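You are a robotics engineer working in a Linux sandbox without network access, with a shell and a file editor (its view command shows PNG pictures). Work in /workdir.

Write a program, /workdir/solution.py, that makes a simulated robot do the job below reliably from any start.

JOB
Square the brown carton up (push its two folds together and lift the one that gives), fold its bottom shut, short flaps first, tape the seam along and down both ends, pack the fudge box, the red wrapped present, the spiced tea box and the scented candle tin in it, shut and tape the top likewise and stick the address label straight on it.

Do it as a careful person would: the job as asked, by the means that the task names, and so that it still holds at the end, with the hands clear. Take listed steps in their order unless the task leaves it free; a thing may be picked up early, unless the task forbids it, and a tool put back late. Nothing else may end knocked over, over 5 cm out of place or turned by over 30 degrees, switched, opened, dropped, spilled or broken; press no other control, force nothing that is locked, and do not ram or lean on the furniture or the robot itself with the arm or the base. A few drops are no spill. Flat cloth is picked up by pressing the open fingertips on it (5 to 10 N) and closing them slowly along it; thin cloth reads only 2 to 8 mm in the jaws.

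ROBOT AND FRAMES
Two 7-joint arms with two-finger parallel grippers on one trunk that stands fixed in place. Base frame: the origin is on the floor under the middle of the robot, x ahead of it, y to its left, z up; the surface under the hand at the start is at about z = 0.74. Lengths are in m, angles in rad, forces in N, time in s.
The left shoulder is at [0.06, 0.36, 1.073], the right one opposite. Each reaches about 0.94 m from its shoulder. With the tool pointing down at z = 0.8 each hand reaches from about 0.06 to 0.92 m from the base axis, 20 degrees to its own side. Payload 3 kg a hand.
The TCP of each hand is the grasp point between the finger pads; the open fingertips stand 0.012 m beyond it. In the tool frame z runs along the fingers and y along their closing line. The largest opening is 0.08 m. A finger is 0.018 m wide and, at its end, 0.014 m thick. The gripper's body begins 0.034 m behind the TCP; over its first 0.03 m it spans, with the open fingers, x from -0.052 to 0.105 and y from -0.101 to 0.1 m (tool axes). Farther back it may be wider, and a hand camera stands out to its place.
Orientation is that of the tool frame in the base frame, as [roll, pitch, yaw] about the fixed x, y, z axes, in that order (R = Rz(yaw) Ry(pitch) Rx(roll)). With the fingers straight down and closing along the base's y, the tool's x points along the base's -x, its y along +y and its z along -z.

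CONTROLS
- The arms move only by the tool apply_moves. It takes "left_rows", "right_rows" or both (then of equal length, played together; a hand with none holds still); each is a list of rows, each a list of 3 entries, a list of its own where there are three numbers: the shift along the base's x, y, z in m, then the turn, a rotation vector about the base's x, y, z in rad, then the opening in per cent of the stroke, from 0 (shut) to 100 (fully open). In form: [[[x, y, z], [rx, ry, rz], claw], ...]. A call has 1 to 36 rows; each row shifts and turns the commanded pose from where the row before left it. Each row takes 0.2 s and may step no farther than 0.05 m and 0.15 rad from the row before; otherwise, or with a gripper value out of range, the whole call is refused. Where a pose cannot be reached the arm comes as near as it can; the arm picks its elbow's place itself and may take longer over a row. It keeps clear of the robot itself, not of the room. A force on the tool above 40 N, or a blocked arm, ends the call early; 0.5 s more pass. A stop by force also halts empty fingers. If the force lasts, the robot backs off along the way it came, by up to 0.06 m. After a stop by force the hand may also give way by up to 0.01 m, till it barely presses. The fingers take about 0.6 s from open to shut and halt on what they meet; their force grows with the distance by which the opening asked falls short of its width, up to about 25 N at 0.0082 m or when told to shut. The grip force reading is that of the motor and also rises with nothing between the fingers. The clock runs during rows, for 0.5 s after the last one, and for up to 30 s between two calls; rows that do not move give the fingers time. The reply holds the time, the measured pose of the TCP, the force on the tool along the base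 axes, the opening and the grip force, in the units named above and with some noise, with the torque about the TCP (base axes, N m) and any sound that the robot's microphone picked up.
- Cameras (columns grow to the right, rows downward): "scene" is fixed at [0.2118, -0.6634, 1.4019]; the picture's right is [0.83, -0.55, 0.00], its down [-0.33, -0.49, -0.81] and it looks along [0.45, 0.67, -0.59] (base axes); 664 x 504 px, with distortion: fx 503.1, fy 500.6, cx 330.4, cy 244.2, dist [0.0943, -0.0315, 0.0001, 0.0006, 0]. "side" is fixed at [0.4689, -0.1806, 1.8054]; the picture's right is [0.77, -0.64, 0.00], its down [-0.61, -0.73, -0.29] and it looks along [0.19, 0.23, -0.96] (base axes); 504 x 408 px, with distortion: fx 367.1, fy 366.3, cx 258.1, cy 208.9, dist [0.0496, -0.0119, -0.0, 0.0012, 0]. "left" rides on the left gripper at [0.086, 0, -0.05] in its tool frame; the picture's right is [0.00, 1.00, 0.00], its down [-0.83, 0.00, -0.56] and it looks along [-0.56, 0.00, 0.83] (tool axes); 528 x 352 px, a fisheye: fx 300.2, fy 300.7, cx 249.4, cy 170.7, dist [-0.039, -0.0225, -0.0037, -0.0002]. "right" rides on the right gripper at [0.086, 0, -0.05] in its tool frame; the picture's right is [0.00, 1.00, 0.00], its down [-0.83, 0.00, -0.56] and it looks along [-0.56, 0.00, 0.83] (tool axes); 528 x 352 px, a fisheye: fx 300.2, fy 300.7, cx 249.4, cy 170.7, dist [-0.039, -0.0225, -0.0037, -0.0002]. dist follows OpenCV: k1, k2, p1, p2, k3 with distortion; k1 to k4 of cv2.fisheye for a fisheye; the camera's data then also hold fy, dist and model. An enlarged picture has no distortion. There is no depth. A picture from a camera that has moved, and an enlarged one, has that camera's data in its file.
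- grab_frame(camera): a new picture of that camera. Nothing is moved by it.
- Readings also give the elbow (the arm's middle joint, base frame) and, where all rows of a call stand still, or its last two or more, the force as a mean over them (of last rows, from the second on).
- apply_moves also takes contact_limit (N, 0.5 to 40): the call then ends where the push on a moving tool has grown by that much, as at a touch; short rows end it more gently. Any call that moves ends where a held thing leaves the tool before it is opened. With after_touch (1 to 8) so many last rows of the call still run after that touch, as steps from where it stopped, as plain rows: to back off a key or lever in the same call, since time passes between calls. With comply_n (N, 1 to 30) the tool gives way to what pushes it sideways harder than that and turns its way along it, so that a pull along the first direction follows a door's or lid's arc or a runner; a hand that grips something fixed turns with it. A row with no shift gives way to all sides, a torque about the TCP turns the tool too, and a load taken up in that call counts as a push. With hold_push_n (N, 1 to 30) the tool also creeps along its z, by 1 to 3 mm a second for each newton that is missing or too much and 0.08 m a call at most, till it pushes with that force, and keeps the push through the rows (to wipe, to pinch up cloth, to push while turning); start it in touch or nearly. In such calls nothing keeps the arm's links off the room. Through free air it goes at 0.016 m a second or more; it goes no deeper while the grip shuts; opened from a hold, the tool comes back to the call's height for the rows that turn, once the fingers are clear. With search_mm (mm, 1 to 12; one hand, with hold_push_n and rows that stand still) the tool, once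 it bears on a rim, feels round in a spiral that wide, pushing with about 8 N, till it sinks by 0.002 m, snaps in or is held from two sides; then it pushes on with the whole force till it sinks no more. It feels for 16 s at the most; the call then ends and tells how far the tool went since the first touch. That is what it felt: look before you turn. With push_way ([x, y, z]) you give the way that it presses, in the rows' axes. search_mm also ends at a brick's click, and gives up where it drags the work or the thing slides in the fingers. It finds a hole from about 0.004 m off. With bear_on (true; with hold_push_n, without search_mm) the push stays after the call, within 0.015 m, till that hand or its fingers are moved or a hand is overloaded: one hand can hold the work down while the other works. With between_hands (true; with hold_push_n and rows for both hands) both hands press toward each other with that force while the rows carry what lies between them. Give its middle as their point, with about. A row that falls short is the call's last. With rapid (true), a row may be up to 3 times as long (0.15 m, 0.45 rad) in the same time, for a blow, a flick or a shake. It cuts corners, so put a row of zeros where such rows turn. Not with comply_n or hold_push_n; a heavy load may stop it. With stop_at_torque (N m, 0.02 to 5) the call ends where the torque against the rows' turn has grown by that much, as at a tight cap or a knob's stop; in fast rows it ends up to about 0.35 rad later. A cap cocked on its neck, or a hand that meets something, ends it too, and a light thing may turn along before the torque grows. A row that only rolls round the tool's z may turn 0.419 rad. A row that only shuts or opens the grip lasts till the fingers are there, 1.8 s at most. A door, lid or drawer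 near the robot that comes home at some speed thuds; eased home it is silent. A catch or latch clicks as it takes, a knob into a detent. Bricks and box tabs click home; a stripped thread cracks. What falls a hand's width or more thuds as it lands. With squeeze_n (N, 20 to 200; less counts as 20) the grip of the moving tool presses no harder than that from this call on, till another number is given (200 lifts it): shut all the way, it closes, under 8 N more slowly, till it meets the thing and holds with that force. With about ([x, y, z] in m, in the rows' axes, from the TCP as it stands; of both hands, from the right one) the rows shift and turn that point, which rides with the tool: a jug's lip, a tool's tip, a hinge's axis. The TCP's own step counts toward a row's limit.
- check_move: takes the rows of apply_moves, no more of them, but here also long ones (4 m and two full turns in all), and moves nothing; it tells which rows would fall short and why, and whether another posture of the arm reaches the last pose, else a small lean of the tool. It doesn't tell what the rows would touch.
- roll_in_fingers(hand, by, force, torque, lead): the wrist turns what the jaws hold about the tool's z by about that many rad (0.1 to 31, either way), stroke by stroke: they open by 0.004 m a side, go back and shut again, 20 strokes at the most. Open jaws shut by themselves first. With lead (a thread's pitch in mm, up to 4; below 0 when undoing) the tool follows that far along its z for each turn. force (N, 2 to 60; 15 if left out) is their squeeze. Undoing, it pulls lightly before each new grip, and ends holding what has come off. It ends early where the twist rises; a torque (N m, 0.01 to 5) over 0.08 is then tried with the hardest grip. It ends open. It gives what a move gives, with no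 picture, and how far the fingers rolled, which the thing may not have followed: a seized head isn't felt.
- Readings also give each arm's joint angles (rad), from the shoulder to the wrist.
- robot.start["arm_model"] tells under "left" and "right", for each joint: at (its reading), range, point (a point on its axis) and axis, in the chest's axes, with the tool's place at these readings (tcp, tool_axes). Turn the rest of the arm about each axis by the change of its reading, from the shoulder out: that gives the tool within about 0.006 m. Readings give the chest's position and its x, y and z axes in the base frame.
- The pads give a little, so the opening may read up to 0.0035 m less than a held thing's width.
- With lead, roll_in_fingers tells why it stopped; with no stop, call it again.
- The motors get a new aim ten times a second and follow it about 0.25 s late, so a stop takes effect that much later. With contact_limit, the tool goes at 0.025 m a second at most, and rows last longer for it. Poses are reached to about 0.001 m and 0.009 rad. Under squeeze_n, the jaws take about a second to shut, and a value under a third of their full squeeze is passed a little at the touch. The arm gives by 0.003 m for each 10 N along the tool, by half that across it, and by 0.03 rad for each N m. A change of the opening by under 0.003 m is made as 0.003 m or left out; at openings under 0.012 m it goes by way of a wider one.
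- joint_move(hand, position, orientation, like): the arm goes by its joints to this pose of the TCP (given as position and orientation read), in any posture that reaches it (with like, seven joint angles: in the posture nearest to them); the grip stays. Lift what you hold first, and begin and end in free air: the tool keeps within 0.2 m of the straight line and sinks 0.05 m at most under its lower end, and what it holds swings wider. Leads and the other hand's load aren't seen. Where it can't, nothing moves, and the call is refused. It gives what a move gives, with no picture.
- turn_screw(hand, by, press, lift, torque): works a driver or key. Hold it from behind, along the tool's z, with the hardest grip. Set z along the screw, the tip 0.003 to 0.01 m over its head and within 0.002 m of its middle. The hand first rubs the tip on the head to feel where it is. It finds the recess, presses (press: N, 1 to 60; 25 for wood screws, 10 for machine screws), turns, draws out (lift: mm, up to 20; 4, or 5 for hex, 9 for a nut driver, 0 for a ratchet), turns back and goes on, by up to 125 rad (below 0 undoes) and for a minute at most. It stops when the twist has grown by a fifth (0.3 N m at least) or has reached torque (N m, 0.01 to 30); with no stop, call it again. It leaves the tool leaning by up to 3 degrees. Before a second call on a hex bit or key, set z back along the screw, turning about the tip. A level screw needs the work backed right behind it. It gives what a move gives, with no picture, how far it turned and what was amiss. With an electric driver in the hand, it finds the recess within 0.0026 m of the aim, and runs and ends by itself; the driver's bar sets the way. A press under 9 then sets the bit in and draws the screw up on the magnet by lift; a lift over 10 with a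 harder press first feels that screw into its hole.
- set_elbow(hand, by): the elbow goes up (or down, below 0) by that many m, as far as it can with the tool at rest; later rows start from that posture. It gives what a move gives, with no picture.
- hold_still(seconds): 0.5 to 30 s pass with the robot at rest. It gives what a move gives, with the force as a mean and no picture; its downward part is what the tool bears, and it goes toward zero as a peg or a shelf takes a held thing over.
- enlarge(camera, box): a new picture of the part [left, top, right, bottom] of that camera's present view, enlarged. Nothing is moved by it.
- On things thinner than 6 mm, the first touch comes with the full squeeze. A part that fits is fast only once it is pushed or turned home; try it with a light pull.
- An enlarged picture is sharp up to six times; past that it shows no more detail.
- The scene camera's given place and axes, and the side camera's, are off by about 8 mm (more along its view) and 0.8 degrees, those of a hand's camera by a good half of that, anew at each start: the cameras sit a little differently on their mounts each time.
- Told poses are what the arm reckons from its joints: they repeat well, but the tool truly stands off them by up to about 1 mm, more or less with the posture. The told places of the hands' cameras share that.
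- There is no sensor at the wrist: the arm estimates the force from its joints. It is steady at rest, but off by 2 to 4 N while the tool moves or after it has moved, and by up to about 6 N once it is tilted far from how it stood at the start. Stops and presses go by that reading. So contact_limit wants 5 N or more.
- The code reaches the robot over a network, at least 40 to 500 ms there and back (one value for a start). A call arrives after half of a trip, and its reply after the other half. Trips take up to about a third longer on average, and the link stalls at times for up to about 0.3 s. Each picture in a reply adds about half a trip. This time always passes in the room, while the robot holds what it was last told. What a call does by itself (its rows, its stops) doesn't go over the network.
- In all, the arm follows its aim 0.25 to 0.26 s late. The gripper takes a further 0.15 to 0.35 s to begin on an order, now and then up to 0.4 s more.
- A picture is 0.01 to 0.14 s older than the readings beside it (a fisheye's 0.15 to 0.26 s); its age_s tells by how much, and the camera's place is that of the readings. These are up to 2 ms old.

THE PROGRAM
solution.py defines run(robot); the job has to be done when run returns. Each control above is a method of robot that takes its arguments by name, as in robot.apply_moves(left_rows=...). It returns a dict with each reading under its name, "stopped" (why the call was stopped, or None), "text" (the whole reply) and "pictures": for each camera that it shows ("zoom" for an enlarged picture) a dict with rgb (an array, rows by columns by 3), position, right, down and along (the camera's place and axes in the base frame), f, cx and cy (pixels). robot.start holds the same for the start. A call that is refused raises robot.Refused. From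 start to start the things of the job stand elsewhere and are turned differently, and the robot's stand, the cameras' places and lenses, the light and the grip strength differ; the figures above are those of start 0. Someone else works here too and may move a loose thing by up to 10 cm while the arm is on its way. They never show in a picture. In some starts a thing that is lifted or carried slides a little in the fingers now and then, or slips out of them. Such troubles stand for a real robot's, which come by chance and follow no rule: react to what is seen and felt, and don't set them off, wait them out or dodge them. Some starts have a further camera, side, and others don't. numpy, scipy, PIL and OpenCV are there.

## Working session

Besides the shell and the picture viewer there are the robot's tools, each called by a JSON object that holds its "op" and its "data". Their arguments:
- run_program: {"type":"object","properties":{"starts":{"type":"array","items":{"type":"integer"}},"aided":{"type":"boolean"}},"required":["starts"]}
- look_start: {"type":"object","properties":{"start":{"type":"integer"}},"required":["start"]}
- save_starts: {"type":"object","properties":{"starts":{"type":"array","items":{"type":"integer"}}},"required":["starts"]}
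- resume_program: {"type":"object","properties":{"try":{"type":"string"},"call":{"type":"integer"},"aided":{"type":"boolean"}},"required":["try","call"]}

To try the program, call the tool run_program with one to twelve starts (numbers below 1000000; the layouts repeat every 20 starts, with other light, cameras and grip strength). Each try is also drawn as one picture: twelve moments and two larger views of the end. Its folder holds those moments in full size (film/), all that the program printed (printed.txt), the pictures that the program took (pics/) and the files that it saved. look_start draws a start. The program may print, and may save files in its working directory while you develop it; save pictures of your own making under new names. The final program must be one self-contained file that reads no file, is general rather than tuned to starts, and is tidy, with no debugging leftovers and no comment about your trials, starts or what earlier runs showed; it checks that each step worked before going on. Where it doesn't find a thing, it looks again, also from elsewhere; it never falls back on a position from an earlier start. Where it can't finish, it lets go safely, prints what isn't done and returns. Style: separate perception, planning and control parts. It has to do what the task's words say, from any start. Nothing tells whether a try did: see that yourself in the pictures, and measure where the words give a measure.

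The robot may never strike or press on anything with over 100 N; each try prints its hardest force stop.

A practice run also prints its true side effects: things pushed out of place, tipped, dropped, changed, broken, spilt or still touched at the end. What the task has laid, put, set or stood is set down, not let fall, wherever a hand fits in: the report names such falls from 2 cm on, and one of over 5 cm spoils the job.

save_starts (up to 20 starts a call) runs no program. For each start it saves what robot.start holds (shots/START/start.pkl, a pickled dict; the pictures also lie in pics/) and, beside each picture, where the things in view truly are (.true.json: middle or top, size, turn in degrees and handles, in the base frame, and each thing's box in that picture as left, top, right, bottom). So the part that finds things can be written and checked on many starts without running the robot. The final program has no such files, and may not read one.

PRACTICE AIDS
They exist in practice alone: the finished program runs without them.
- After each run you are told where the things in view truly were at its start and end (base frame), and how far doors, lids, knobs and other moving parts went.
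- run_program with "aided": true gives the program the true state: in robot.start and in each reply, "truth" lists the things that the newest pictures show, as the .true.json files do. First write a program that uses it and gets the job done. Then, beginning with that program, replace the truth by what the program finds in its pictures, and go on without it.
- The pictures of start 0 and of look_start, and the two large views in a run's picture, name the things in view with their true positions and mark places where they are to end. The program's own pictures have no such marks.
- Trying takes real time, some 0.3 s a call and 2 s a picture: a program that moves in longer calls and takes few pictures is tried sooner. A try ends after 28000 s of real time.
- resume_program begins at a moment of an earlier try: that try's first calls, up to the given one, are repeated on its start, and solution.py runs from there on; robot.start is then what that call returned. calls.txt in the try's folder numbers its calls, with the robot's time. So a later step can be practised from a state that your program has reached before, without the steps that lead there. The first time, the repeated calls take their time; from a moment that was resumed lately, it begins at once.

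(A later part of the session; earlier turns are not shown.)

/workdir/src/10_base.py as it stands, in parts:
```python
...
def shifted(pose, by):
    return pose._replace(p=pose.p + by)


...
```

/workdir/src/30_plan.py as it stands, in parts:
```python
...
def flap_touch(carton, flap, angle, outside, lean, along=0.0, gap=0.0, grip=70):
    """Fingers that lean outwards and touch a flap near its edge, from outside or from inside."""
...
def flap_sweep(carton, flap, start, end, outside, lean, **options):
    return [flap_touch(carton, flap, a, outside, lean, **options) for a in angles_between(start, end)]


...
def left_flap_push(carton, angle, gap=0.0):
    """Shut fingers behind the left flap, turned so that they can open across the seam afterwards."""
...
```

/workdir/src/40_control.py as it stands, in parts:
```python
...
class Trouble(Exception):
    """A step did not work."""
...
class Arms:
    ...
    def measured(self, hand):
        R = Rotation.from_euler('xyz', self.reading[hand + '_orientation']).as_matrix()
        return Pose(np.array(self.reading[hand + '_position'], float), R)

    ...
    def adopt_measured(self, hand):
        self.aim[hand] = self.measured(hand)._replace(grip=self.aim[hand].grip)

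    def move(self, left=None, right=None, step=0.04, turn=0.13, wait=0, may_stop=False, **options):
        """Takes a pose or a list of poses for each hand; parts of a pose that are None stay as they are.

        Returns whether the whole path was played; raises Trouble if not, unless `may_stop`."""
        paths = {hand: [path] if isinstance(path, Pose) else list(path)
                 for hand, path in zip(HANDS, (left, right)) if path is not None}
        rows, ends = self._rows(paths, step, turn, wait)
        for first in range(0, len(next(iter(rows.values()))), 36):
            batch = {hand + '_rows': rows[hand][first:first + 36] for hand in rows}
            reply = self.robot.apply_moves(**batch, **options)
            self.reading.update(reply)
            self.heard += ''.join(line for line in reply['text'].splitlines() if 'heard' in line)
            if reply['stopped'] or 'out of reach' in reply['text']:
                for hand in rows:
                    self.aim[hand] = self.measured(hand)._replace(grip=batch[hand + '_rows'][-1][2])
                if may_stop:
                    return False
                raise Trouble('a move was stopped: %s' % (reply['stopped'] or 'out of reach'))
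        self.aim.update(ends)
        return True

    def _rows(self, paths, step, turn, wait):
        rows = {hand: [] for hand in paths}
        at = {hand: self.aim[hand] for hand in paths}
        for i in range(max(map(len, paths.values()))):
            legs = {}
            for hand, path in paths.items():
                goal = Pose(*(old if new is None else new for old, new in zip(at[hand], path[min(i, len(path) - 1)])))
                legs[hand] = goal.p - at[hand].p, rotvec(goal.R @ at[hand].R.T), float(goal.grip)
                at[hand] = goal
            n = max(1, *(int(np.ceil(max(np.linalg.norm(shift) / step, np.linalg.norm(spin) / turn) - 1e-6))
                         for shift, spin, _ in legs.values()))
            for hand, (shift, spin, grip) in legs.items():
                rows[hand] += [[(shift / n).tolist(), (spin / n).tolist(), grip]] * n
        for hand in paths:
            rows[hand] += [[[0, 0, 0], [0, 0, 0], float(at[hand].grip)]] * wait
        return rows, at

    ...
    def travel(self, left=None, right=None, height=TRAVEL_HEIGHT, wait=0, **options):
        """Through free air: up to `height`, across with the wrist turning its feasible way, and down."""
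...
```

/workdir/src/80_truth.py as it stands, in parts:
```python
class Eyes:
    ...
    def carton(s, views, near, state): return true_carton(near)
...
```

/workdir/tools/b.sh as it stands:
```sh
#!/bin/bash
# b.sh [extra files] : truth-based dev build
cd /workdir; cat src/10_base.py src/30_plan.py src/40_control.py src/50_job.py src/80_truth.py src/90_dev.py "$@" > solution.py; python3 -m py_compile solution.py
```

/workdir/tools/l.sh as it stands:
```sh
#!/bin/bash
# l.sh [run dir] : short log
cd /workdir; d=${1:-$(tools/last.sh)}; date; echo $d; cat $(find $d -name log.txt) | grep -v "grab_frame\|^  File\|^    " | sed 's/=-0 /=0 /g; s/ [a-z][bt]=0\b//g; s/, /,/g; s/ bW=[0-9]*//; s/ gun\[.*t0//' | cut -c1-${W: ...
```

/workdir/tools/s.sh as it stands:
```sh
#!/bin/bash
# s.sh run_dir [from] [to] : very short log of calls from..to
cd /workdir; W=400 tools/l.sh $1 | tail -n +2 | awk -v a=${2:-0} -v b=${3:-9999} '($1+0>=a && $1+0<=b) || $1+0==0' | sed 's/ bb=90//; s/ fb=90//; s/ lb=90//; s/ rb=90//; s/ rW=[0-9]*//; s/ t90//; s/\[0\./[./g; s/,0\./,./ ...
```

{"op": "run_program", "data": {"starts": [1,4,11], "aided": true}}

```text
start 1: the program ran to its end; ended at 132 s after 50 calls; force stops 0; side effects: parcel back bottom is still touched; picture: runs/052_start1/film.png
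truly, at the start (base frame, m): brown carton middle [0.631, -0.094, 0.742], turned -76.0 degrees; fudge box middle [0.65, 0.204, 0.761], turned 5.0 degrees; brown carton inside top [0.588, -0.105, 0.818], turned -76.0 degrees; red wrapped present middle [0.54, 0.284, 0.763], turned 7.0 degrees; spiced tea box middle [0.64, 0.295, 0.765], turned 10.0 degrees; scented candle tin middle [0.552, 0.191, 0.764], turned -83.0 degrees; address label middle [0.764, 0.203, 0.815], turned -104.0 degrees; plywood mat middle [0.596, 0.243, 0.743], turned -83.0 degrees; brown carton back bottom flap middle [0.581, -0.261, 0.751], turned to 0.0 degrees (shut 90.0, open 0.0); label feeder middle [0.789, 0.197, 0.777], turned -104.0 degrees; brown carton front bottom flap middle [0.545, -0.115, 0.742], turned to 0.0 degrees (shut 90.0, open 0.0); brown carton back wall middle [0.667, -0.24, 0.751], turned to 178.0 degrees (shut 90.0, open 0.0); brown carton left bottom flap middle [0.54, -0.08, 0.748], turned to 0.0 degrees (shut 90.0, open 0.0); brown carton left wall middle [0.623, -0.06, 0.748], turned to 2.0 degrees (shut 90.0, open 0.0); brown carton back top flap middle [0.753, -0.218, 0.751], turned to 0.0 degrees (shut 90.0, open 0.0); red tape gun middle [0.649, -0.42, 0.769], turned 10.0 degrees
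truly, at the end (base frame, m): brown carton middle [0.597, -0.009, 0.866], turned 168.0 degrees; fudge box middle [0.65, 0.204, 0.761], turned 5.0 degrees; brown carton inside top [0.581, -0.084, 0.911], turned 168.0 degrees; red wrapped present middle [0.54, 0.284, 0.763], turned 7.0 degrees; spiced tea box middle [0.64, 0.295, 0.765], turned 10.0 degrees; scented candle tin middle [0.552, 0.191, 0.764], turned -83.0 degrees; address label middle [0.764, 0.203, 0.815], turned -104.0 degrees; brown carton left bottom flap middle [0.651, -0.099, 0.916], turned to 85.5 degrees (shut 90.0, open 0.0); brown carton front bottom flap middle [0.604, 0.024, 0.934], turned to -63.1 degrees (shut 90.0, open 0.0); brown carton back bottom flap middle [0.566, -0.13, 0.942], turned to 50.1 degrees (shut 90.0, open 0.0); brown carton right bottom flap middle [0.506, -0.069, 0.914], turned to 88.4 degrees (shut 90.0, open 0.0); brown carton left wall middle [0.688, -0.108, 0.866], turned to 88.2 degrees (shut 90.0, open 0.0); brown carton back wall middle [0.56, -0.159, 0.866], turned to 91.8 degrees (shut 90.0, open 0.0); brown carton right wall middle [0.469, -0.06, 0.866], turned to 88.2 degrees (shut 90.0, open 0.0); brown carton front top flap middle [0.597, -0.011, 0.778], turned to 1.9 degrees (shut 90.0, open 0.0); brown carton left top flap middle [0.688, -0.108, 0.782], turned to 0.0 degrees (shut 90.0, open 0.0)
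truly, parts that move: brown carton back bottom flap turns from 90 (shut) to 0 (open) degrees: 0 at the start, -63.6 to 50.7 on the way, 50.1 at the end; brown carton front bottom flap turns from 90 (shut) to 0 (open) degrees: 0 at the start, -79 to 0.1 on the way, -63.1 at the end; brown carton back wall turns from 90 (shut) to 0 (open) degrees: 178 at the start, 46.3 to 178 on the way, 91.8 at the end; brown carton left bottom flap turns from 90 (shut) to 0 (open) degrees: 0 at the start, 0 to 129.2 on the way, 85.5 at the end; brown carton left wall turns from 90 (shut) to 0 (open) degrees: 2 at the start, 2 to 133.7 on the way, 88.2 at the end; brown carton back top flap turns from 90 (shut) to 0 (open) degrees: 0 at the start, 0 to 0.5 on the way, 0.5 at the end; brown carton left top flap turns from 90 (shut) to 0 (open) degrees: 0 at the start, 0 to 0 on the way, 0 at the end; brown carton front top flap turns from 90 (shut) to 0 (open) degrees: 0 at the start, 0 to 1.9 on the way, 1.9 at the end
<run_path>.Trouble: a move was stopped: out of reach

start 4: the program ran to its end; ended at 123 s after 50 calls; force stops 0; side effects: parcel back bottom is still touched; picture: runs/052_start4/film.png
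truly, at the start (base frame, m): brown carton middle [0.634, -0.049, 0.742], turned -101.0 degrees; fudge box middle [0.63, 0.202, 0.761], turned -14.0 degrees; brown carton inside top [0.59, -0.041, 0.818], turned -101.0 degrees; red wrapped present middle [0.553, 0.314, 0.763], turned -12.0 degrees; spiced tea box middle [0.651, 0.292, 0.765], turned -9.0 degrees; scented candle tin middle [0.534, 0.222, 0.764], turned -102.0 degrees; address label middle [0.763, 0.218, 0.815], turned -95.0 degrees; brown carton back bottom flap middle [0.517, -0.179, 0.751], turned to 0.0 degrees (shut 90.0, open 0.0); brown carton back wall middle [0.604, -0.196, 0.751], turned to 178.0 degrees (shut 90.0, open 0.0); plywood mat middle [0.592, 0.257, 0.743], turned -102.0 degrees; brown carton front bottom flap middle [0.547, -0.032, 0.742], turned to 0.0 degrees (shut 90.0, open 0.0); brown carton right bottom flap middle [0.514, -0.214, 0.744], turned to -0.0 degrees (shut 90.0, open 0.0); brown carton left bottom flap middle [0.558, 0.002, 0.748], turned to 0.0 degrees (shut 90.0, open 0.0); brown carton right wall middle [0.597, -0.231, 0.744], turned to 2.0 degrees (shut 90.0, open 0.0); brown carton left wall middle [0.641, -0.015, 0.748], turned to 2.0 degrees (shut 90.0, open 0.0); brown carton back top flap middle [0.691, -0.214, 0.751], turned to 0.0 degrees (shut 90.0, open 0.0)
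truly, at the end (base frame, m): brown carton middle [0.602, -0.012, 0.866], turned 168.0 degrees; fudge box middle [0.63, 0.202, 0.761], turned -14.0 degrees; brown carton inside top [0.586, -0.087, 0.911], turned 168.0 degrees; red wrapped present middle [0.553, 0.314, 0.763], turned -12.0 degrees; spiced tea box middle [0.651, 0.292, 0.765], turned -9.0 degrees; scented candle tin middle [0.534, 0.222, 0.764], turned -102.0 degrees; address label middle [0.763, 0.218, 0.815], turned -95.0 degrees; brown carton left bottom flap middle [0.655, -0.1, 0.917], turned to 84.8 degrees (shut 90.0, open 0.0); brown carton front bottom flap middle [0.61, 0.021, 0.935], turned to -62.4 degrees (shut 90.0, open 0.0); brown carton back bottom flap middle [0.57, -0.132, 0.942], turned to 48.8 degrees (shut 90.0, open 0.0); brown carton right bottom flap middle [0.511, -0.072, 0.914], turned to 88.6 degrees (shut 90.0, open 0.0); brown carton left wall middle [0.692, -0.11, 0.866], turned to 87.5 degrees (shut 90.0, open 0.0); brown carton back wall middle [0.564, -0.16, 0.866], turned to 92.5 degrees (shut 90.0, open 0.0); brown carton right wall middle [0.474, -0.062, 0.866], turned to 87.5 degrees (shut 90.0, open 0.0); brown carton front top flap middle [0.602, -0.013, 0.778], turned to 1.8 degrees (shut 90.0, open 0.0); brown carton right top flap middle [0.474, -0.062, 0.782], turned to 0.6 degrees (shut 90.0, open 0.0)
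truly, parts that move: brown carton back bottom flap turns from 90 (shut) to 0 (open) degrees: 0 at the start, -63.3 to 49.2 on the way, 48.8 at the end; brown carton back wall turns from 90 (shut) to 0 (open) degrees: 178 at the start, 45.9 to 178 on the way, 92.5 at the end; brown carton front bottom flap turns from 90 (shut) to 0 (open) degrees: 0 at the start, -78.7 to 0 on the way, -62.4 at the end; brown carton right bottom flap turns from 90 (shut) to 0 (open) degrees: -0 at the start, -0 to 122.8 on the way, 88.6 at the end; brown carton left bottom flap turns from 90 (shut) to 0 (open) degrees: 0 at the start, 0 to 125 on the way, 84.8 at the end; brown carton right wall turns from 90 (shut) to 0 (open) degrees: 2 at the start, 2 to 134.1 on the way, 87.5 at the end; brown carton left wall turns from 90 (shut) to 0 (open) degrees: 2 at the start, 2 to 134.1 on the way, 87.5 at the end; brown carton back top flap turns from 90 (shut) to 0 (open) degrees: 0 at the start, 0 to 0.6 on the way, 0.6 at the end
<run_path>.Trouble: a move was stopped: out of reach

start 11: the program ran to its end; ended at 123 s after 50 calls; force stops 0; side effects: parcel back bottom is still touched; picture: runs/052_start11/film.png
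truly, at the start (base frame, m): brown carton middle [0.631, -0.078, 0.742], turned -97.0 degrees; fudge box middle [0.629, 0.206, 0.761], turned -6.0 degrees; brown carton inside top [0.587, -0.072, 0.818], turned -97.0 degrees; red wrapped present middle [0.537, 0.306, 0.763], turned -4.0 degrees; spiced tea box middle [0.637, 0.297, 0.765], turned -1.0 degrees; scented candle tin middle [0.531, 0.212, 0.764], turned -94.0 degrees; address label middle [0.758, 0.224, 0.815], turned -108.0 degrees; brown carton back wall middle [0.613, -0.226, 0.751], turned to 178.0 degrees (shut 90.0, open 0.0); brown carton right wall middle [0.609, -0.261, 0.744], turned to 2.0 degrees (shut 90.0, open 0.0); brown carton back bottom flap middle [0.525, -0.215, 0.751], turned to 0.0 degrees (shut 90.0, open 0.0); brown carton right bottom flap middle [0.524, -0.251, 0.744], turned to -0.0 degrees (shut 90.0, open 0.0); brown carton back top flap middle [0.701, -0.237, 0.751], turned to 0.0 degrees (shut 90.0, open 0.0); brown carton right top flap middle [0.693, -0.272, 0.744], turned to -0.0 degrees (shut 90.0, open 0.0); brown carton front bottom flap middle [0.543, -0.067, 0.742], turned to 0.0 degrees (shut 90.0, open 0.0); red tape gun middle [0.653, -0.416, 0.769], turned 8.0 degrees; brown carton left wall middle [0.636, -0.043, 0.748], turned to 2.0 degrees (shut 90.0, open 0.0)
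truly, at the end (base frame, m): brown carton middle [0.609, -0.014, 0.866], turned 168.0 degrees; fudge box middle [0.629, 0.206, 0.761], turned -6.0 degrees; brown carton inside top [0.592, -0.089, 0.911], turned 168.0 degrees; red wrapped present middle [0.537, 0.306, 0.763], turned -4.0 degrees; spiced tea box middle [0.637, 0.297, 0.765], turned -1.0 degrees; scented candle tin middle [0.531, 0.212, 0.764], turned -94.0 degrees; address label middle [0.758, 0.224, 0.815], turned -108.0 degrees; brown carton left bottom flap middle [0.662, -0.103, 0.917], turned to 84.5 degrees (shut 90.0, open 0.0); brown carton front bottom flap middle [0.616, 0.019, 0.935], turned to -62.5 degrees (shut 90.0, open 0.0); brown carton back bottom flap middle [0.576, -0.135, 0.943], turned to 47.7 degrees (shut 90.0, open 0.0); brown carton right bottom flap middle [0.517, -0.074, 0.914], turned to 88.7 degrees (shut 90.0, open 0.0); brown carton left wall middle [0.698, -0.113, 0.866], turned to 87.4 degrees (shut 90.0, open 0.0); brown carton back wall middle [0.57, -0.163, 0.866], turned to 92.6 degrees (shut 90.0, open 0.0); brown carton right wall middle [0.48, -0.065, 0.866], turned to 87.4 degrees (shut 90.0, open 0.0); brown carton front top flap middle [0.608, -0.016, 0.778], turned to 2.2 degrees (shut 90.0, open 0.0); brown carton left top flap middle [0.698, -0.113, 0.782], turned to 0.0 degrees (shut 90.0, open 0.0)
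truly, parts that move: brown carton back wall turns from 90 (shut) to 0 (open) degrees: 178 at the start, 46.3 to 178 on the way, 92.6 at the end; brown carton right wall turns from 90 (shut) to 0 (open) degrees: 2 at the start, 2 to 133.7 on the way, 87.4 at the end; brown carton back bottom flap turns from 90 (shut) to 0 (open) degrees: 0 at the start, -62.4 to 49.6 on the way, 47.7 at the end; brown carton right bottom flap turns from 90 (shut) to 0 (open) degrees: -0 at the start, -0 to 128.7 on the way, 88.7 at the end; brown carton back top flap turns from 90 (shut) to 0 (open) degrees: 0 at the start, 0 to 0.7 on the way, 0.7 at the end; brown carton right top flap turns from 90 (shut) to 0 (open) degrees: -0 at the start, -0 to 0.6 on the way, 0.6 at the end; brown carton front bottom flap turns from 90 (shut) to 0 (open) degrees: 0 at the start, -79 to 0.1 on the way, -62.5 at the end; brown carton left wall turns from 90 (shut) to 0 (open) degrees: 2 at the start, 2 to 133.7 on the way, 87.4 at the end
<run_path>.Trouble: a move was stopped: out of reach
```

```bash
cd /workdir; for s in 1 4 11; do grep -h "square_up\|work_place\|spread\|fold_short" runs/052_start$s/log.txt | grep -o "lW=[0-9]*" | tr '\n' ' '; echo; done; W=330 tools/s.sh runs/052_start4 47; W=330 tools/s.sh runs/052_start1 50; sed -n '/def fold_long_flaps/,/bear_down/p' src/50_job.py
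```

```text
lW=2 lW=2 lW=2 lW=2 lW=2 lW=9 lW=82 lW=88 lW=134 lW=134 lW=98 lW=98 lW=98 lW=98 lW=98 lW=88 lW=88 lW=88 lW=88 lW=88 lW=88 lW=88 lW=88 
lW=2 lW=2 lW=2 lW=2 lW=2 lW=9 lW=82 lW=89 lW=134 lW=134 lW=98 lW=98 lW=98 lW=98 lW=98 lW=93 lW=87 lW=87 lW=87 lW=87 lW=87 lW=87 lW=87 lW=88 
lW=2 lW=2 lW=2 lW=2 lW=2 lW=8 lW=82 lW=88 lW=134 lW=133 lW=98 lW=98 lW=98 lW=98 lW=98 lW=97 lW=88 lW=88 lW=88 lW=88 lW=88 lW=88 lW=87 lW=87 
runs/052_start4
===== 0 lay the carton out
===== 1 square the carton up
===== 2 carry
===== 3 shut and tape the bottom
47 t115 fold_long_flaps:563 L[-2,1,-1] o0 R[-1,-1,1] o0 | C[.602,-.013,.866] y167 bb=-63 fb=-62 ft=1 lW=88 lb=64 rb=63 rt=1
48 t118 fold_long_flaps:564 L[-2,3,7] o0 R[-1,-1,0] o0 | C[.602,-.013,.866] y167 bb=-63 bt=1 fb=-78 ft=1 lW=88 lb=91
49 t121 fold_long_flaps:565 L[-2,5,8] o0 R[-2,-5,0] o0 | C[.602,-.012,.866] y168 bb=49 bt=1 fb=-79 ft=2 lW=88
50 t123 fold_long_flaps:566 L[-2,2,-2] o0 R[-1,-1,3] o0 | C[.602,-.012,.866] y168 bb=49 fb=-62 ft=2 lW=88 lb=85 rb=89 rt=1 left hand out of reach,approached as far as the arm can: row 3 (row 3: the arm would meet the other arm; short by 0.008 m and 0 rad)
Traceback (most recent call last):
<run_path>.Trouble: a move was stopped: out of reach

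runs/052_start1
===== 0 lay the carton out
===== 1 square the carton up
===== 2 carry
===== 3 shut and tape the bottom
50 t132 fold_long_flaps:566 L[1,0,-1] o0.4 R[-2,-3,3] o0 | C[.597,-.009,.866] y168 bb=50 fb=-63 ft=2 lW=88 lb=86 rb=88 left hand out of reach,approached as far as the arm can: row 3 (row 3: the arm would meet the other arm; short by 0.008 m and 0 rad)
Traceback (most recent call last):
<run_path>.Trouble: a move was stopped: out of reach

    def fold_long_flaps(self):
        """Ends with the left hand holding both flaps down."""
        arms, carton = self.arms, self.carton
        hold = short_flap_hold(carton)
        push = dict(outside=True, along=0.075, grip=0)
        behind = flap_touch(carton, 'right', -88, lean=25, gap=0.015, **push)
        arms.travel(left=shifted(hold, 0.09 * Z), right=shifted(behind, 0.08 * Z))
        arms.move(left=hold, right=behind, step=0.012)
        arms.move(right=flap_sweep(carton, 'right', -88, 50, lean=25, **push))
        arms.move(left=shifted(hold, 0.10 * Z + 0.015 * carton.v), step=0.02)
        shut = shifted(flap_touch(carton, 'right', 90, lean=35, **push), -0.004 * Z)
        behind = left_flap_push(carton, -88, gap=0.015)
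        arms.move(left=shifted(behind, 0.10 * Z), right=flap_touch(carton, 'right', 60, lean=30, **push))
        arms.move(left=behind, right=[flap_touch(carton, 'right', 76, lean=35, **push), shut], step=0.02)
        arms.move(left=[left_flap_push(carton, a) for a in angles_between(-88, 88)] + [seam_hold(carton, 0.0005, 0)])
        arms.grip('left', 90)
        arms.move(left=seam_hold(carton, -0.003, 90), step=0.005)
        arms.shift(0.06 * Z - 0.03 * carton.v, ['right'])
        arms.bear_down('left', 16)
```

```bash
cd /workdir; python3 - <<'E'
s=open('src/50_job.py').read()
old=s[s.index("        push = dict(outside=True, along=0.075"):s.index("        arms.move(left=[left_flap_push(carton, a)")]
new='''        push = dict(outside=True, lean=35, along=0.075, grip=0)
        behind = flap_touch(carton, 'right', -88, gap=0.015, **push)
        arms.travel(left=shifted(hold, 0.09 * Z), right=shifted(behind, 0.08 * Z))
        arms.move(left=hold, right=behind, step=0.012)
        arms.move(right=flap_sweep(carton, 'right', -88, 50, **push))
        arms.move(left=shifted(hold, 0.10 * Z + 0.015 * carton.v), step=0.02)
        shut = shifted(flap_touch(carton, 'right', 90, **push), -0.004 * Z)
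        behind = left_flap_push(carton, -88, gap=0.015)
        arms.move(left=shifted(behind, 0.10 * Z))
        arms.move(left=behind, right=flap_sweep(carton, 'right', 60, 80, **push) + [shut], step=0.02)
'''
s=s.replace(old,new)
open('src/50_job.py','w').write(s)
s=open('src/40_control.py').read()
old=s[s.index("            if reply['stopped'] or 'out of reach'"):s.index("    def _rows")]
new='''            if reply['stopped']:
                for hand in rows:
                    self.aim[hand] = self.measured(hand)._replace(grip=batch[hand + '_rows'][-1][2])
                if may_stop:
                    return False
                raise Trouble('a move was stopped: %s' % reply['stopped'])
            fell_short |= 'out of reach' in reply['text']
        self.aim.update(ends)
        if fell_short:
            missed = max(np.linalg.norm(self.measured(hand).p - ends[hand].p) for hand in ends)
            for hand in ends:
                self.adopt_measured(hand)
            if missed > 0.012:
                raise Trouble('a pose was out of reach')
        return True

'''
s=s.replace(old,new).replace("        for first in range(0,","        fell_short = False\n        for first in range(0,")
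open('src/40_control.py','w').write(s)
E
tools/b.sh
```

```text
(no output)
```

{"op": "run_program", "data": {"starts": [1,11], "aided": true}}

```text
start 1: the program ran to its end; ended at 254 s after 98 calls; force stops 0; side effects: none; picture: runs/053_start1/film.png
truly, at the start (base frame, m): brown carton middle [0.631, -0.094, 0.742], turned -76.0 degrees; fudge box middle [0.65, 0.204, 0.761], turned 5.0 degrees; brown carton inside top [0.588, -0.105, 0.818], turned -76.0 degrees; red wrapped present middle [0.54, 0.284, 0.763], turned 7.0 degrees; spiced tea box middle [0.64, 0.295, 0.765], turned 10.0 degrees; scented candle tin middle [0.552, 0.191, 0.764], turned -83.0 degrees; address label middle [0.764, 0.203, 0.815], turned -104.0 degrees; plywood mat middle [0.596, 0.243, 0.743], turned -83.0 degrees; brown carton back bottom flap middle [0.581, -0.261, 0.751], turned to 0.0 degrees (shut 90.0, open 0.0); label feeder middle [0.789, 0.197, 0.777], turned -104.0 degrees; brown carton front bottom flap middle [0.545, -0.115, 0.742], turned to 0.0 degrees (shut 90.0, open 0.0); brown carton back wall middle [0.667, -0.24, 0.751], turned to 178.0 degrees (shut 90.0, open 0.0); brown carton left bottom flap middle [0.54, -0.08, 0.748], turned to 0.0 degrees (shut 90.0, open 0.0); brown carton left wall middle [0.623, -0.06, 0.748], turned to 2.0 degrees (shut 90.0, open 0.0); brown carton back top flap middle [0.753, -0.218, 0.751], turned to 0.0 degrees (shut 90.0, open 0.0); red tape gun middle [0.649, -0.42, 0.769], turned 10.0 degrees
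truly, at the end (base frame, m): brown carton middle [0.678, -0.022, 0.866], turned 130.0 degrees; fudge box middle [0.65, 0.204, 0.761], turned 5.0 degrees; brown carton inside top [0.619, -0.072, 0.911], turned 130.0 degrees; red wrapped present middle [0.54, 0.284, 0.763], turned 7.0 degrees; spiced tea box middle [0.64, 0.295, 0.765], turned 10.0 degrees; scented candle tin middle [0.552, 0.191, 0.764], turned -83.0 degrees; address label middle [0.764, 0.203, 0.815], turned -104.0 degrees; brown carton front bottom flap middle [0.659, -0.038, 0.947], turned to 39.1 degrees (shut 90.0, open 0.0); brown carton back bottom flap middle [0.575, -0.102, 0.947], turned to 38.5 degrees (shut 90.0, open 0.0); brown carton right bottom flap middle [0.568, -0.014, 0.914], turned to 88.3 degrees (shut 90.0, open 0.0); brown carton left bottom flap middle [0.666, -0.125, 0.914], turned to 88.3 degrees (shut 90.0, open 0.0); brown carton back wall middle [0.557, -0.117, 0.866], turned to 92.3 degrees (shut 90.0, open 0.0); brown carton right wall middle [0.545, 0.016, 0.866], turned to 87.7 degrees (shut 90.0, open 0.0); brown carton left wall middle [0.689, -0.155, 0.866], turned to 87.7 degrees (shut 90.0, open 0.0); brown carton back top flap middle [0.557, -0.117, 0.778], turned to 0.1 degrees (shut 90.0, open 0.0); brown carton front top flap middle [0.677, -0.023, 0.778], turned to 0.9 degrees (shut 90.0, open 0.0)
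truly, parts that move: brown carton back bottom flap turns from 90 (shut) to 0 (open) degrees: 0 at the start, -63.2 to 90.3 on the way, 38.5 at the end; brown carton front bottom flap turns from 90 (shut) to 0 (open) degrees: 0 at the start, -79.1 to 90.3 on the way, 39.1 at the end; brown carton back wall turns from 90 (shut) to 0 (open) degrees: 178 at the start, 46.4 to 178 on the way, 92.3 at the end; brown carton left bottom flap turns from 90 (shut) to 0 (open) degrees: 0 at the start, 0 to 126.4 on the way, 88.3 at the end; brown carton left wall turns from 90 (shut) to 0 (open) degrees: 2 at the start, 2 to 133.6 on the way, 87.7 at the end; brown carton back top flap turns from 90 (shut) to 0 (open) degrees: 0 at the start, -2.5 to 0.9 on the way, 0.1 at the end; brown carton left top flap turns from 90 (shut) to 0 (open) degrees: 0 at the start, 0 to 0 on the way, -0 at the end; brown carton front top flap turns from 90 (shut) to 0 (open) degrees: 0 at the start, 0 to 4.5 on the way, 0.9 at the end
<run_path>.Trouble: a pose was out of reach

start 11: the program ran to its end; ended at 126 s after 50 calls; force stops 1, the hardest at 40 N; side effects: parcel back bottom is still touched; parcel front bottom is still touched; picture: runs/053_start11/film.png
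truly, at the start (base frame, m): brown carton middle [0.631, -0.078, 0.742], turned -97.0 degrees; fudge box middle [0.629, 0.206, 0.761], turned -6.0 degrees; brown carton inside top [0.587, -0.072, 0.818], turned -97.0 degrees; red wrapped present middle [0.537, 0.306, 0.763], turned -4.0 degrees; spiced tea box middle [0.637, 0.297, 0.765], turned -1.0 degrees; scented candle tin middle [0.531, 0.212, 0.764], turned -94.0 degrees; address label middle [0.758, 0.224, 0.815], turned -108.0 degrees; brown carton back wall middle [0.613, -0.226, 0.751], turned to 178.0 degrees (shut 90.0, open 0.0); brown carton right wall middle [0.609, -0.261, 0.744], turned to 2.0 degrees (shut 90.0, open 0.0); brown carton back bottom flap middle [0.525, -0.215, 0.751], turned to 0.0 degrees (shut 90.0, open 0.0); brown carton right bottom flap middle [0.524, -0.251, 0.744], turned to -0.0 degrees (shut 90.0, open 0.0); brown carton back top flap middle [0.701, -0.237, 0.751], turned to 0.0 degrees (shut 90.0, open 0.0); brown carton right top flap middle [0.693, -0.272, 0.744], turned to -0.0 degrees (shut 90.0, open 0.0); brown carton front bottom flap middle [0.543, -0.067, 0.742], turned to 0.0 degrees (shut 90.0, open 0.0); red tape gun middle [0.653, -0.416, 0.769], turned 8.0 degrees; brown carton left wall middle [0.636, -0.043, 0.748], turned to 2.0 degrees (shut 90.0, open 0.0)
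truly, at the end (base frame, m): brown carton middle [0.601, -0.01, 0.866], turned 169.0 degrees; fudge box middle [0.629, 0.206, 0.761], turned -6.0 degrees; brown carton inside top [0.587, -0.086, 0.911], turned 169.0 degrees; red wrapped present middle [0.537, 0.306, 0.763], turned -4.0 degrees; spiced tea box middle [0.637, 0.297, 0.765], turned -1.0 degrees; scented candle tin middle [0.531, 0.212, 0.764], turned -94.0 degrees; address label middle [0.758, 0.224, 0.815], turned -108.0 degrees; brown carton left bottom flap middle [0.656, -0.098, 0.914], turned to 89.5 degrees (shut 90.0, open 0.0); brown carton back bottom flap middle [0.574, -0.123, 0.918], turned to 88.5 degrees (shut 90.0, open 0.0); brown carton left wall middle [0.694, -0.107, 0.866], turned to 87.7 degrees (shut 90.0, open 0.0); brown carton front bottom flap middle [0.608, 0.023, 0.934], turned to -64.1 degrees (shut 90.0, open 0.0); brown carton back wall middle [0.567, -0.16, 0.866], turned to 92.3 degrees (shut 90.0, open 0.0); brown carton right bottom flap middle [0.511, -0.073, 0.913], turned to 89.7 degrees (shut 90.0, open 0.0); brown carton left top flap middle [0.694, -0.107, 0.782], turned to 0.0 degrees (shut 90.0, open 0.0); brown carton front top flap middle [0.601, -0.012, 0.778], turned to 1.8 degrees (shut 90.0, open 0.0); brown carton back top flap middle [0.567, -0.16, 0.778], turned to -0.4 degrees (shut 90.0, open 0.0)
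truly, parts that move: brown carton back wall turns from 90 (shut) to 0 (open) degrees: 178 at the start, 46.3 to 178 on the way, 92.3 at the end; brown carton right wall turns from 90 (shut) to 0 (open) degrees: 2 at the start, 2 to 133.7 on the way, 88 at the end; brown carton back bottom flap turns from 90 (shut) to 0 (open) degrees: 0 at the start, -62.4 to 88.5 on the way, 88.5 at the end; brown carton right bottom flap turns from 90 (shut) to 0 (open) degrees: -0 at the start, -0 to 124.7 on the way, 89.7 at the end; brown carton back top flap turns from 90 (shut) to 0 (open) degrees: 0 at the start, -0.4 to 0.9 on the way, -0.4 at the end; brown carton right top flap turns from 90 (shut) to 0 (open) degrees: -0 at the start, -0 to 0.5 on the way, 0.4 at the end; brown carton front bottom flap turns from 90 (shut) to 0 (open) degrees: 0 at the start, -79.1 to 0.1 on the way, -64.1 at the end; brown carton left wall turns from 90 (shut) to 0 (open) degrees: 2 at the start, 2 to 133.7 on the way, 87.7 at the end
<run_path>.Trouble: a move was stopped: stopped in row 8 (right hand): the force on the tool passed its limit at 40 N (the readings are from after the stop); the commanded pose is now the measured one
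```

```bash
cd /workdir; W=250 tools/s.sh runs/053_start1 51 | sed 's/bt=[-0-9]* //; s/ft=[-0-9]* //'; W=330 tools/s.sh runs/053_start11 49 | tail -5 | head -2
```

```text
runs/053_start1
===== 0 lay the carton out
===== 1 square the carton up
===== 2 carry
===== 3 shut and tape the bottom
51 t136 fold_long_flaps:577 L[1,-1,0] o0.4 R[-1,-4,3] o0 | C[.598,-.011,.866] y169 bb=48 fb=-62 lW=88 lb=85 rb=88
52 t138 fold_long_flaps:578 L[0,2,1] o0.4 R[-2,-6,17] o0 | C[.599,-.007,.866] y170 fb=-66 lW=87
53 t142 fold_long_flaps:579 L[2,2,3] o0.4 R[0,-4,17] o0 | C[.594,-.01,.866] y172 fb=89 lW=87 rt=1
54 t145 fold_long_flaps:580 L[0,-1,4] o71.8 R[1,-1,15] o0 | C[.595,-.008,.866] y172 fb=87 lW=88 rt=1
55 t146 fold_long_flaps:581 L[-1,-2,7] o71.4 R[1,-1,15] o0 | C[.595,-.008,.866] y172 lW=88 rt=1
56 t147 fold_long_flaps:582 L[-3,-2,10] o71.4 R[0,0,-2] o0 | C[.595,-.008,.866] y172 bb=89 fb=89 lW=88 rt=1
57 t150 fold_long_flaps:583 L[-5,-1,16] o71.4 R[-1,0,-1] o0 | C[.595,-.008,.866] y172 lW=88 rt=1
58 t153 look:493 L[-4,0,15] o71.4 R[1,-2,1] o79.8 | C[.595,-.008,.866] y172 rt=1
60 t158 look:493 L[-4,-1,15] o71.4 R[0,-1,1] o79.8 | C[.595,-.009,.866] y172 lW=88
62 t161 take_gun:592 L[-1,-1,16] o71.4 R[-2,-2,0] o44.1 | C[.595,-.008,.866] y172 rt=1
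63 t163 take_gun:593 L[-2,0,16] o71.4 R[1,-4,1] o44.1 | C[.595,-.008,.866] y172 rt=1
64 t165 take_gun:594 L[-1,0,16] o71.4 R[0,-3,0] o22 | C[.595,-.008,.866] y172 rt=1
66 t168 take_gun:596 L[-1,0,16] o71.4 R[-2,-1,-4] o22 | C[.595,-.009,.866] y172 gun[.648,-.42,.967] y10 t1
67 t174 tape:613 L[-2,0,16] o71.4 R[0,0,-7] o22 | C[.595,-.008,.866] y172 gun[.802,-.116,1.013] y169 t91
68 t175 tape:614 L[-2,0,16] o71.4 R[0,1,-5] o22 | C[.595,-.008,.866] y172 gun[.792,-.115,.998] y170 t90
70 t178 tape:618 L[-2,0,16] o71.4 R[4,0,-5] o22.4 | C[.595,-.008,.866] y172 rt=1 gun[.774,-.114,.999] y169 t90
71 t184 tape:619 L[-2,0,16] o71.4 R[7,-2,1] o23.9 | C[.595,-.008,.866] y172 rt=1 gun[.743,-.109,1.067] y1 t90 heard: rip
72 t186 tape:628 L[-1,0,16] o71.4 R[9,-1,3] o32.7 | C[.595,-.008,.866] y172 rt=1 gun[.694,-.103,1.074] y-15 t85
73 t190 hold_top:606 L[-4,1,6] o48.6 R[2,-2,-7] o26.2 | C[.618,.04,.866] y138 bb=75 fb=69 lW=88 lb=89 rb=89 gun[.683,-.107,1.059] y-48 t83 heard: rip
74 t191 hold_top:607 L[2,1,2] o47.9 R[2,-1,-7] o25.8 | C[.617,.04,.866] y137 bb=72 fb=64 lW=88 lb=89 rb=89 gun[.681,-.107,1.059] y-59 t82
75 t192 hold_top:608 L[1,0,8] o47.1 R[3,-1,-5] o25.5 | C[.619,.042,.866] y136 lW=87 gun[.68,-.108,1.058] y-67 t81
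76 t196 hold_top:609 L[-2,1,16] o47.1 R[3,-1,-6] o25.5 | C[.619,.042,.866] y136 lW=87 gun[.679,-.108,1.059] y-67 t81
77 t200 tape:630 L[-1,1,15] o47.1 R[1,-1,-7] o22 | C[.62,.043,.866] y136 lW=87 gun[.453,-.085,1.067] y-45 t72
78 t202 hold_top:606 L[0,2,3] o47.9 R[1,0,-7] o22 | C[.678,-.02,.866] y131 bb=73 fb=65 lW=88 lb=89 rb=89 gun[.454,-.085,1.067] y-45 t73
79 t203 hold_top:607 L[2,1,0] o47.9 R[-1,1,-5] o22 | C[.678,-.021,.866] y131 bb=69 fb=62 lW=88 lb=89 rb=89 gun[.454,-.085,1.066] y-45 t73
80 t205 hold_top:608 L[1,0,6] o47.5 R[0,1,-6] o22 | C[.678,-.021,.866] y131 bb=88 fb=86 lW=88 gun[.454,-.085,1.067] y-45 t73
81 t208 hold_top:609 L[-1,1,20] o47.1 R[1,1,-6] o22 | C[.678,-.021,.866] y131 lW=88 gun[.453,-.085,1.067] y-45 t73
82 t213 tape:632 L[-1,2,20] o47.1 R[1,0,-4] o22 | C[.678,-.021,.866] y131 lW=88 gun[.374,-.073,.957] y-32 t79
83 t215 tape:633 L[0,2,20] o47.1 R[-2,1,-9] o22 | C[.678,-.021,.866] y131 lW=88 gun[.408,-.079,.977] y-38 t75
84 t218 tape:634 L[0,2,20] o47.1 R[1,0,-6] o22 | C[.678,-.021,.866] y131 lW=88 gun[.386,-.075,.984] y-46 t72
86 t223 tape:636 L[0,0,-1] o47.5 R[1,0,-6] o22 | C[.678,-.022,.866] y130 bb=38 fb=39 lb=88 rb=88 rt=1 gun[.387,-.074,.984] y-46 t72
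87 t224 tape:636 L[2,0,0] o47.5 R[0,2,-6] o22 | C[.678,-.022,.866] y130 bb=38 fb=39 lb=88 rb=88 rt=1 gun[.387,-.074,.984] y-46 t72
88 t230 put_gun_back:600 L[1,0,-2] o47.5 R[-1,-2,-3] o22 | C[.678,-.022,.866] y130 lW=88 lb=88 gun[.659,-.42,.785] y10 t6
89 t231 put_gun_back:600 L[0,1,-1] o47.5 R[1,-2,-4] o22 | C[.678,-.022,.866] y130 lW=88 lb=88 gun[.658,-.417,.787] y10 t6
90 t233 put_gun_back:601 L[0,1,-1] o47.5 R[-2,-1,0] o22 | C[.678,-.022,.866] y130 lW=88 lb=88
91 t235 put_gun_back:602 L[1,0,0] o47.5 R[-1,-1,0] o47.9 | C[.678,-.022,.866] y130 lW=88 lb=88
92 t241 look:493 L[3,-2,2] o79.4 R[0,-1,2] o80.2 | C[.678,-.022,.866] y130 bb=38 fb=39 lW=88 lb=88 rb=88 rt=1
95 t245 look:493 L[2,0,-1] o79.4 R[0,-2,2] o80.2 | C[.678,-.022,.866] y130 bb=38 fb=39 lW=88 lb=88 rb=88 rt=1
===== 4 turn the carton over
98 t254 turn_over:659 L[2,1,0] o63.5 R[-1,-1,-1] o63.8 | C[.678,-.022,.866] y130 bb=38 fb=39 lW=88 lb=88 rb=88 left hand out of reach,approached as far as the arm can: row 20 (row 20: the arm is stretched; short by 0.008 m and 0.087 rad)
Traceback (most recent call last):
<run_path>.Trouble: a pose was out of reach

49 t124 fold_long_flaps:577 L[1,0,-2] o0 R[0,0,2] o0 | C[.602,-.012,.866] y168 bb=48 bt=1 fb=-62 lW=88 lb=85 rb=88
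50 t126 fold_long_flaps:578 L[2,-1,0] o0 R[-2,0,5] o9.9 | C[.599,-.01,.866] y169 bb=88 fb=-65 ft=2 lW=87 !! stopped in row 8 (right hand): the force on the tool passed its limit at 40 N (the readings are from after the stop); the commanded pose is now the measured one stopped in row 8 (right hand): the force on the tool passed i
```

```bash
cd /workdir && ls && ls src dev runs | head -100 && wc -l src/* && cat b.sh s.sh
```

```text
__pycache__
dev
pics
runs
shots
solution.py
src
start0
tools
view
dev:
e1.py
e10.py
e11.py
e12.py
e13.py
e14.py
e15.py
e16.py
e17.py
e18.py
e19.py
e2.py
e20.py
e21.py
e22.py
e23.py
e24.py
e25.py
e26.py
e27.py
e28.py
e29.py
e3.py
e30.py
e31.py
e32.py
e4.py
e5.py
e6.py
e7.py
e8.py
e9.py
lib0.py
t1.py

runs:
002_start0
003_start9
004_start9
005_start9
006_start9
007_start9
008_start9
009_start9
010_start9
011_start9
012_start9
013_start9
014_start9
015_start9
016_start9
017_start9
018_start9
019_start9
020_start9
021_start9
022_start9
023_start9
024_start9
025_start9
026_start9
027_start9
028_start9
029_start9
030_start9
031_start9
032_start9
033_start9
034_start9
035_start9
036_start9
037_start9
038_start9
039_start9
040_start9
041_start0
042_start0
043_start0
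044_start0
045_start0
046_start0
047_start0
048_start0
048_start1
048_start10
048_start11
049_start1
049_start11
049_start4
050_start4
051_start4
052_start1
052_start11
052_start4
053_start1
053_start11

src:
10_base.py
  133 src/10_base.py
  216 src/30_plan.py
  131 src/40_control.py
  263 src/50_job.py
   11 src/80_truth.py
   52 src/90_dev.py
  806 totalcat: b.sh: No such file or directory
cat: s.sh: No such file or directory
```

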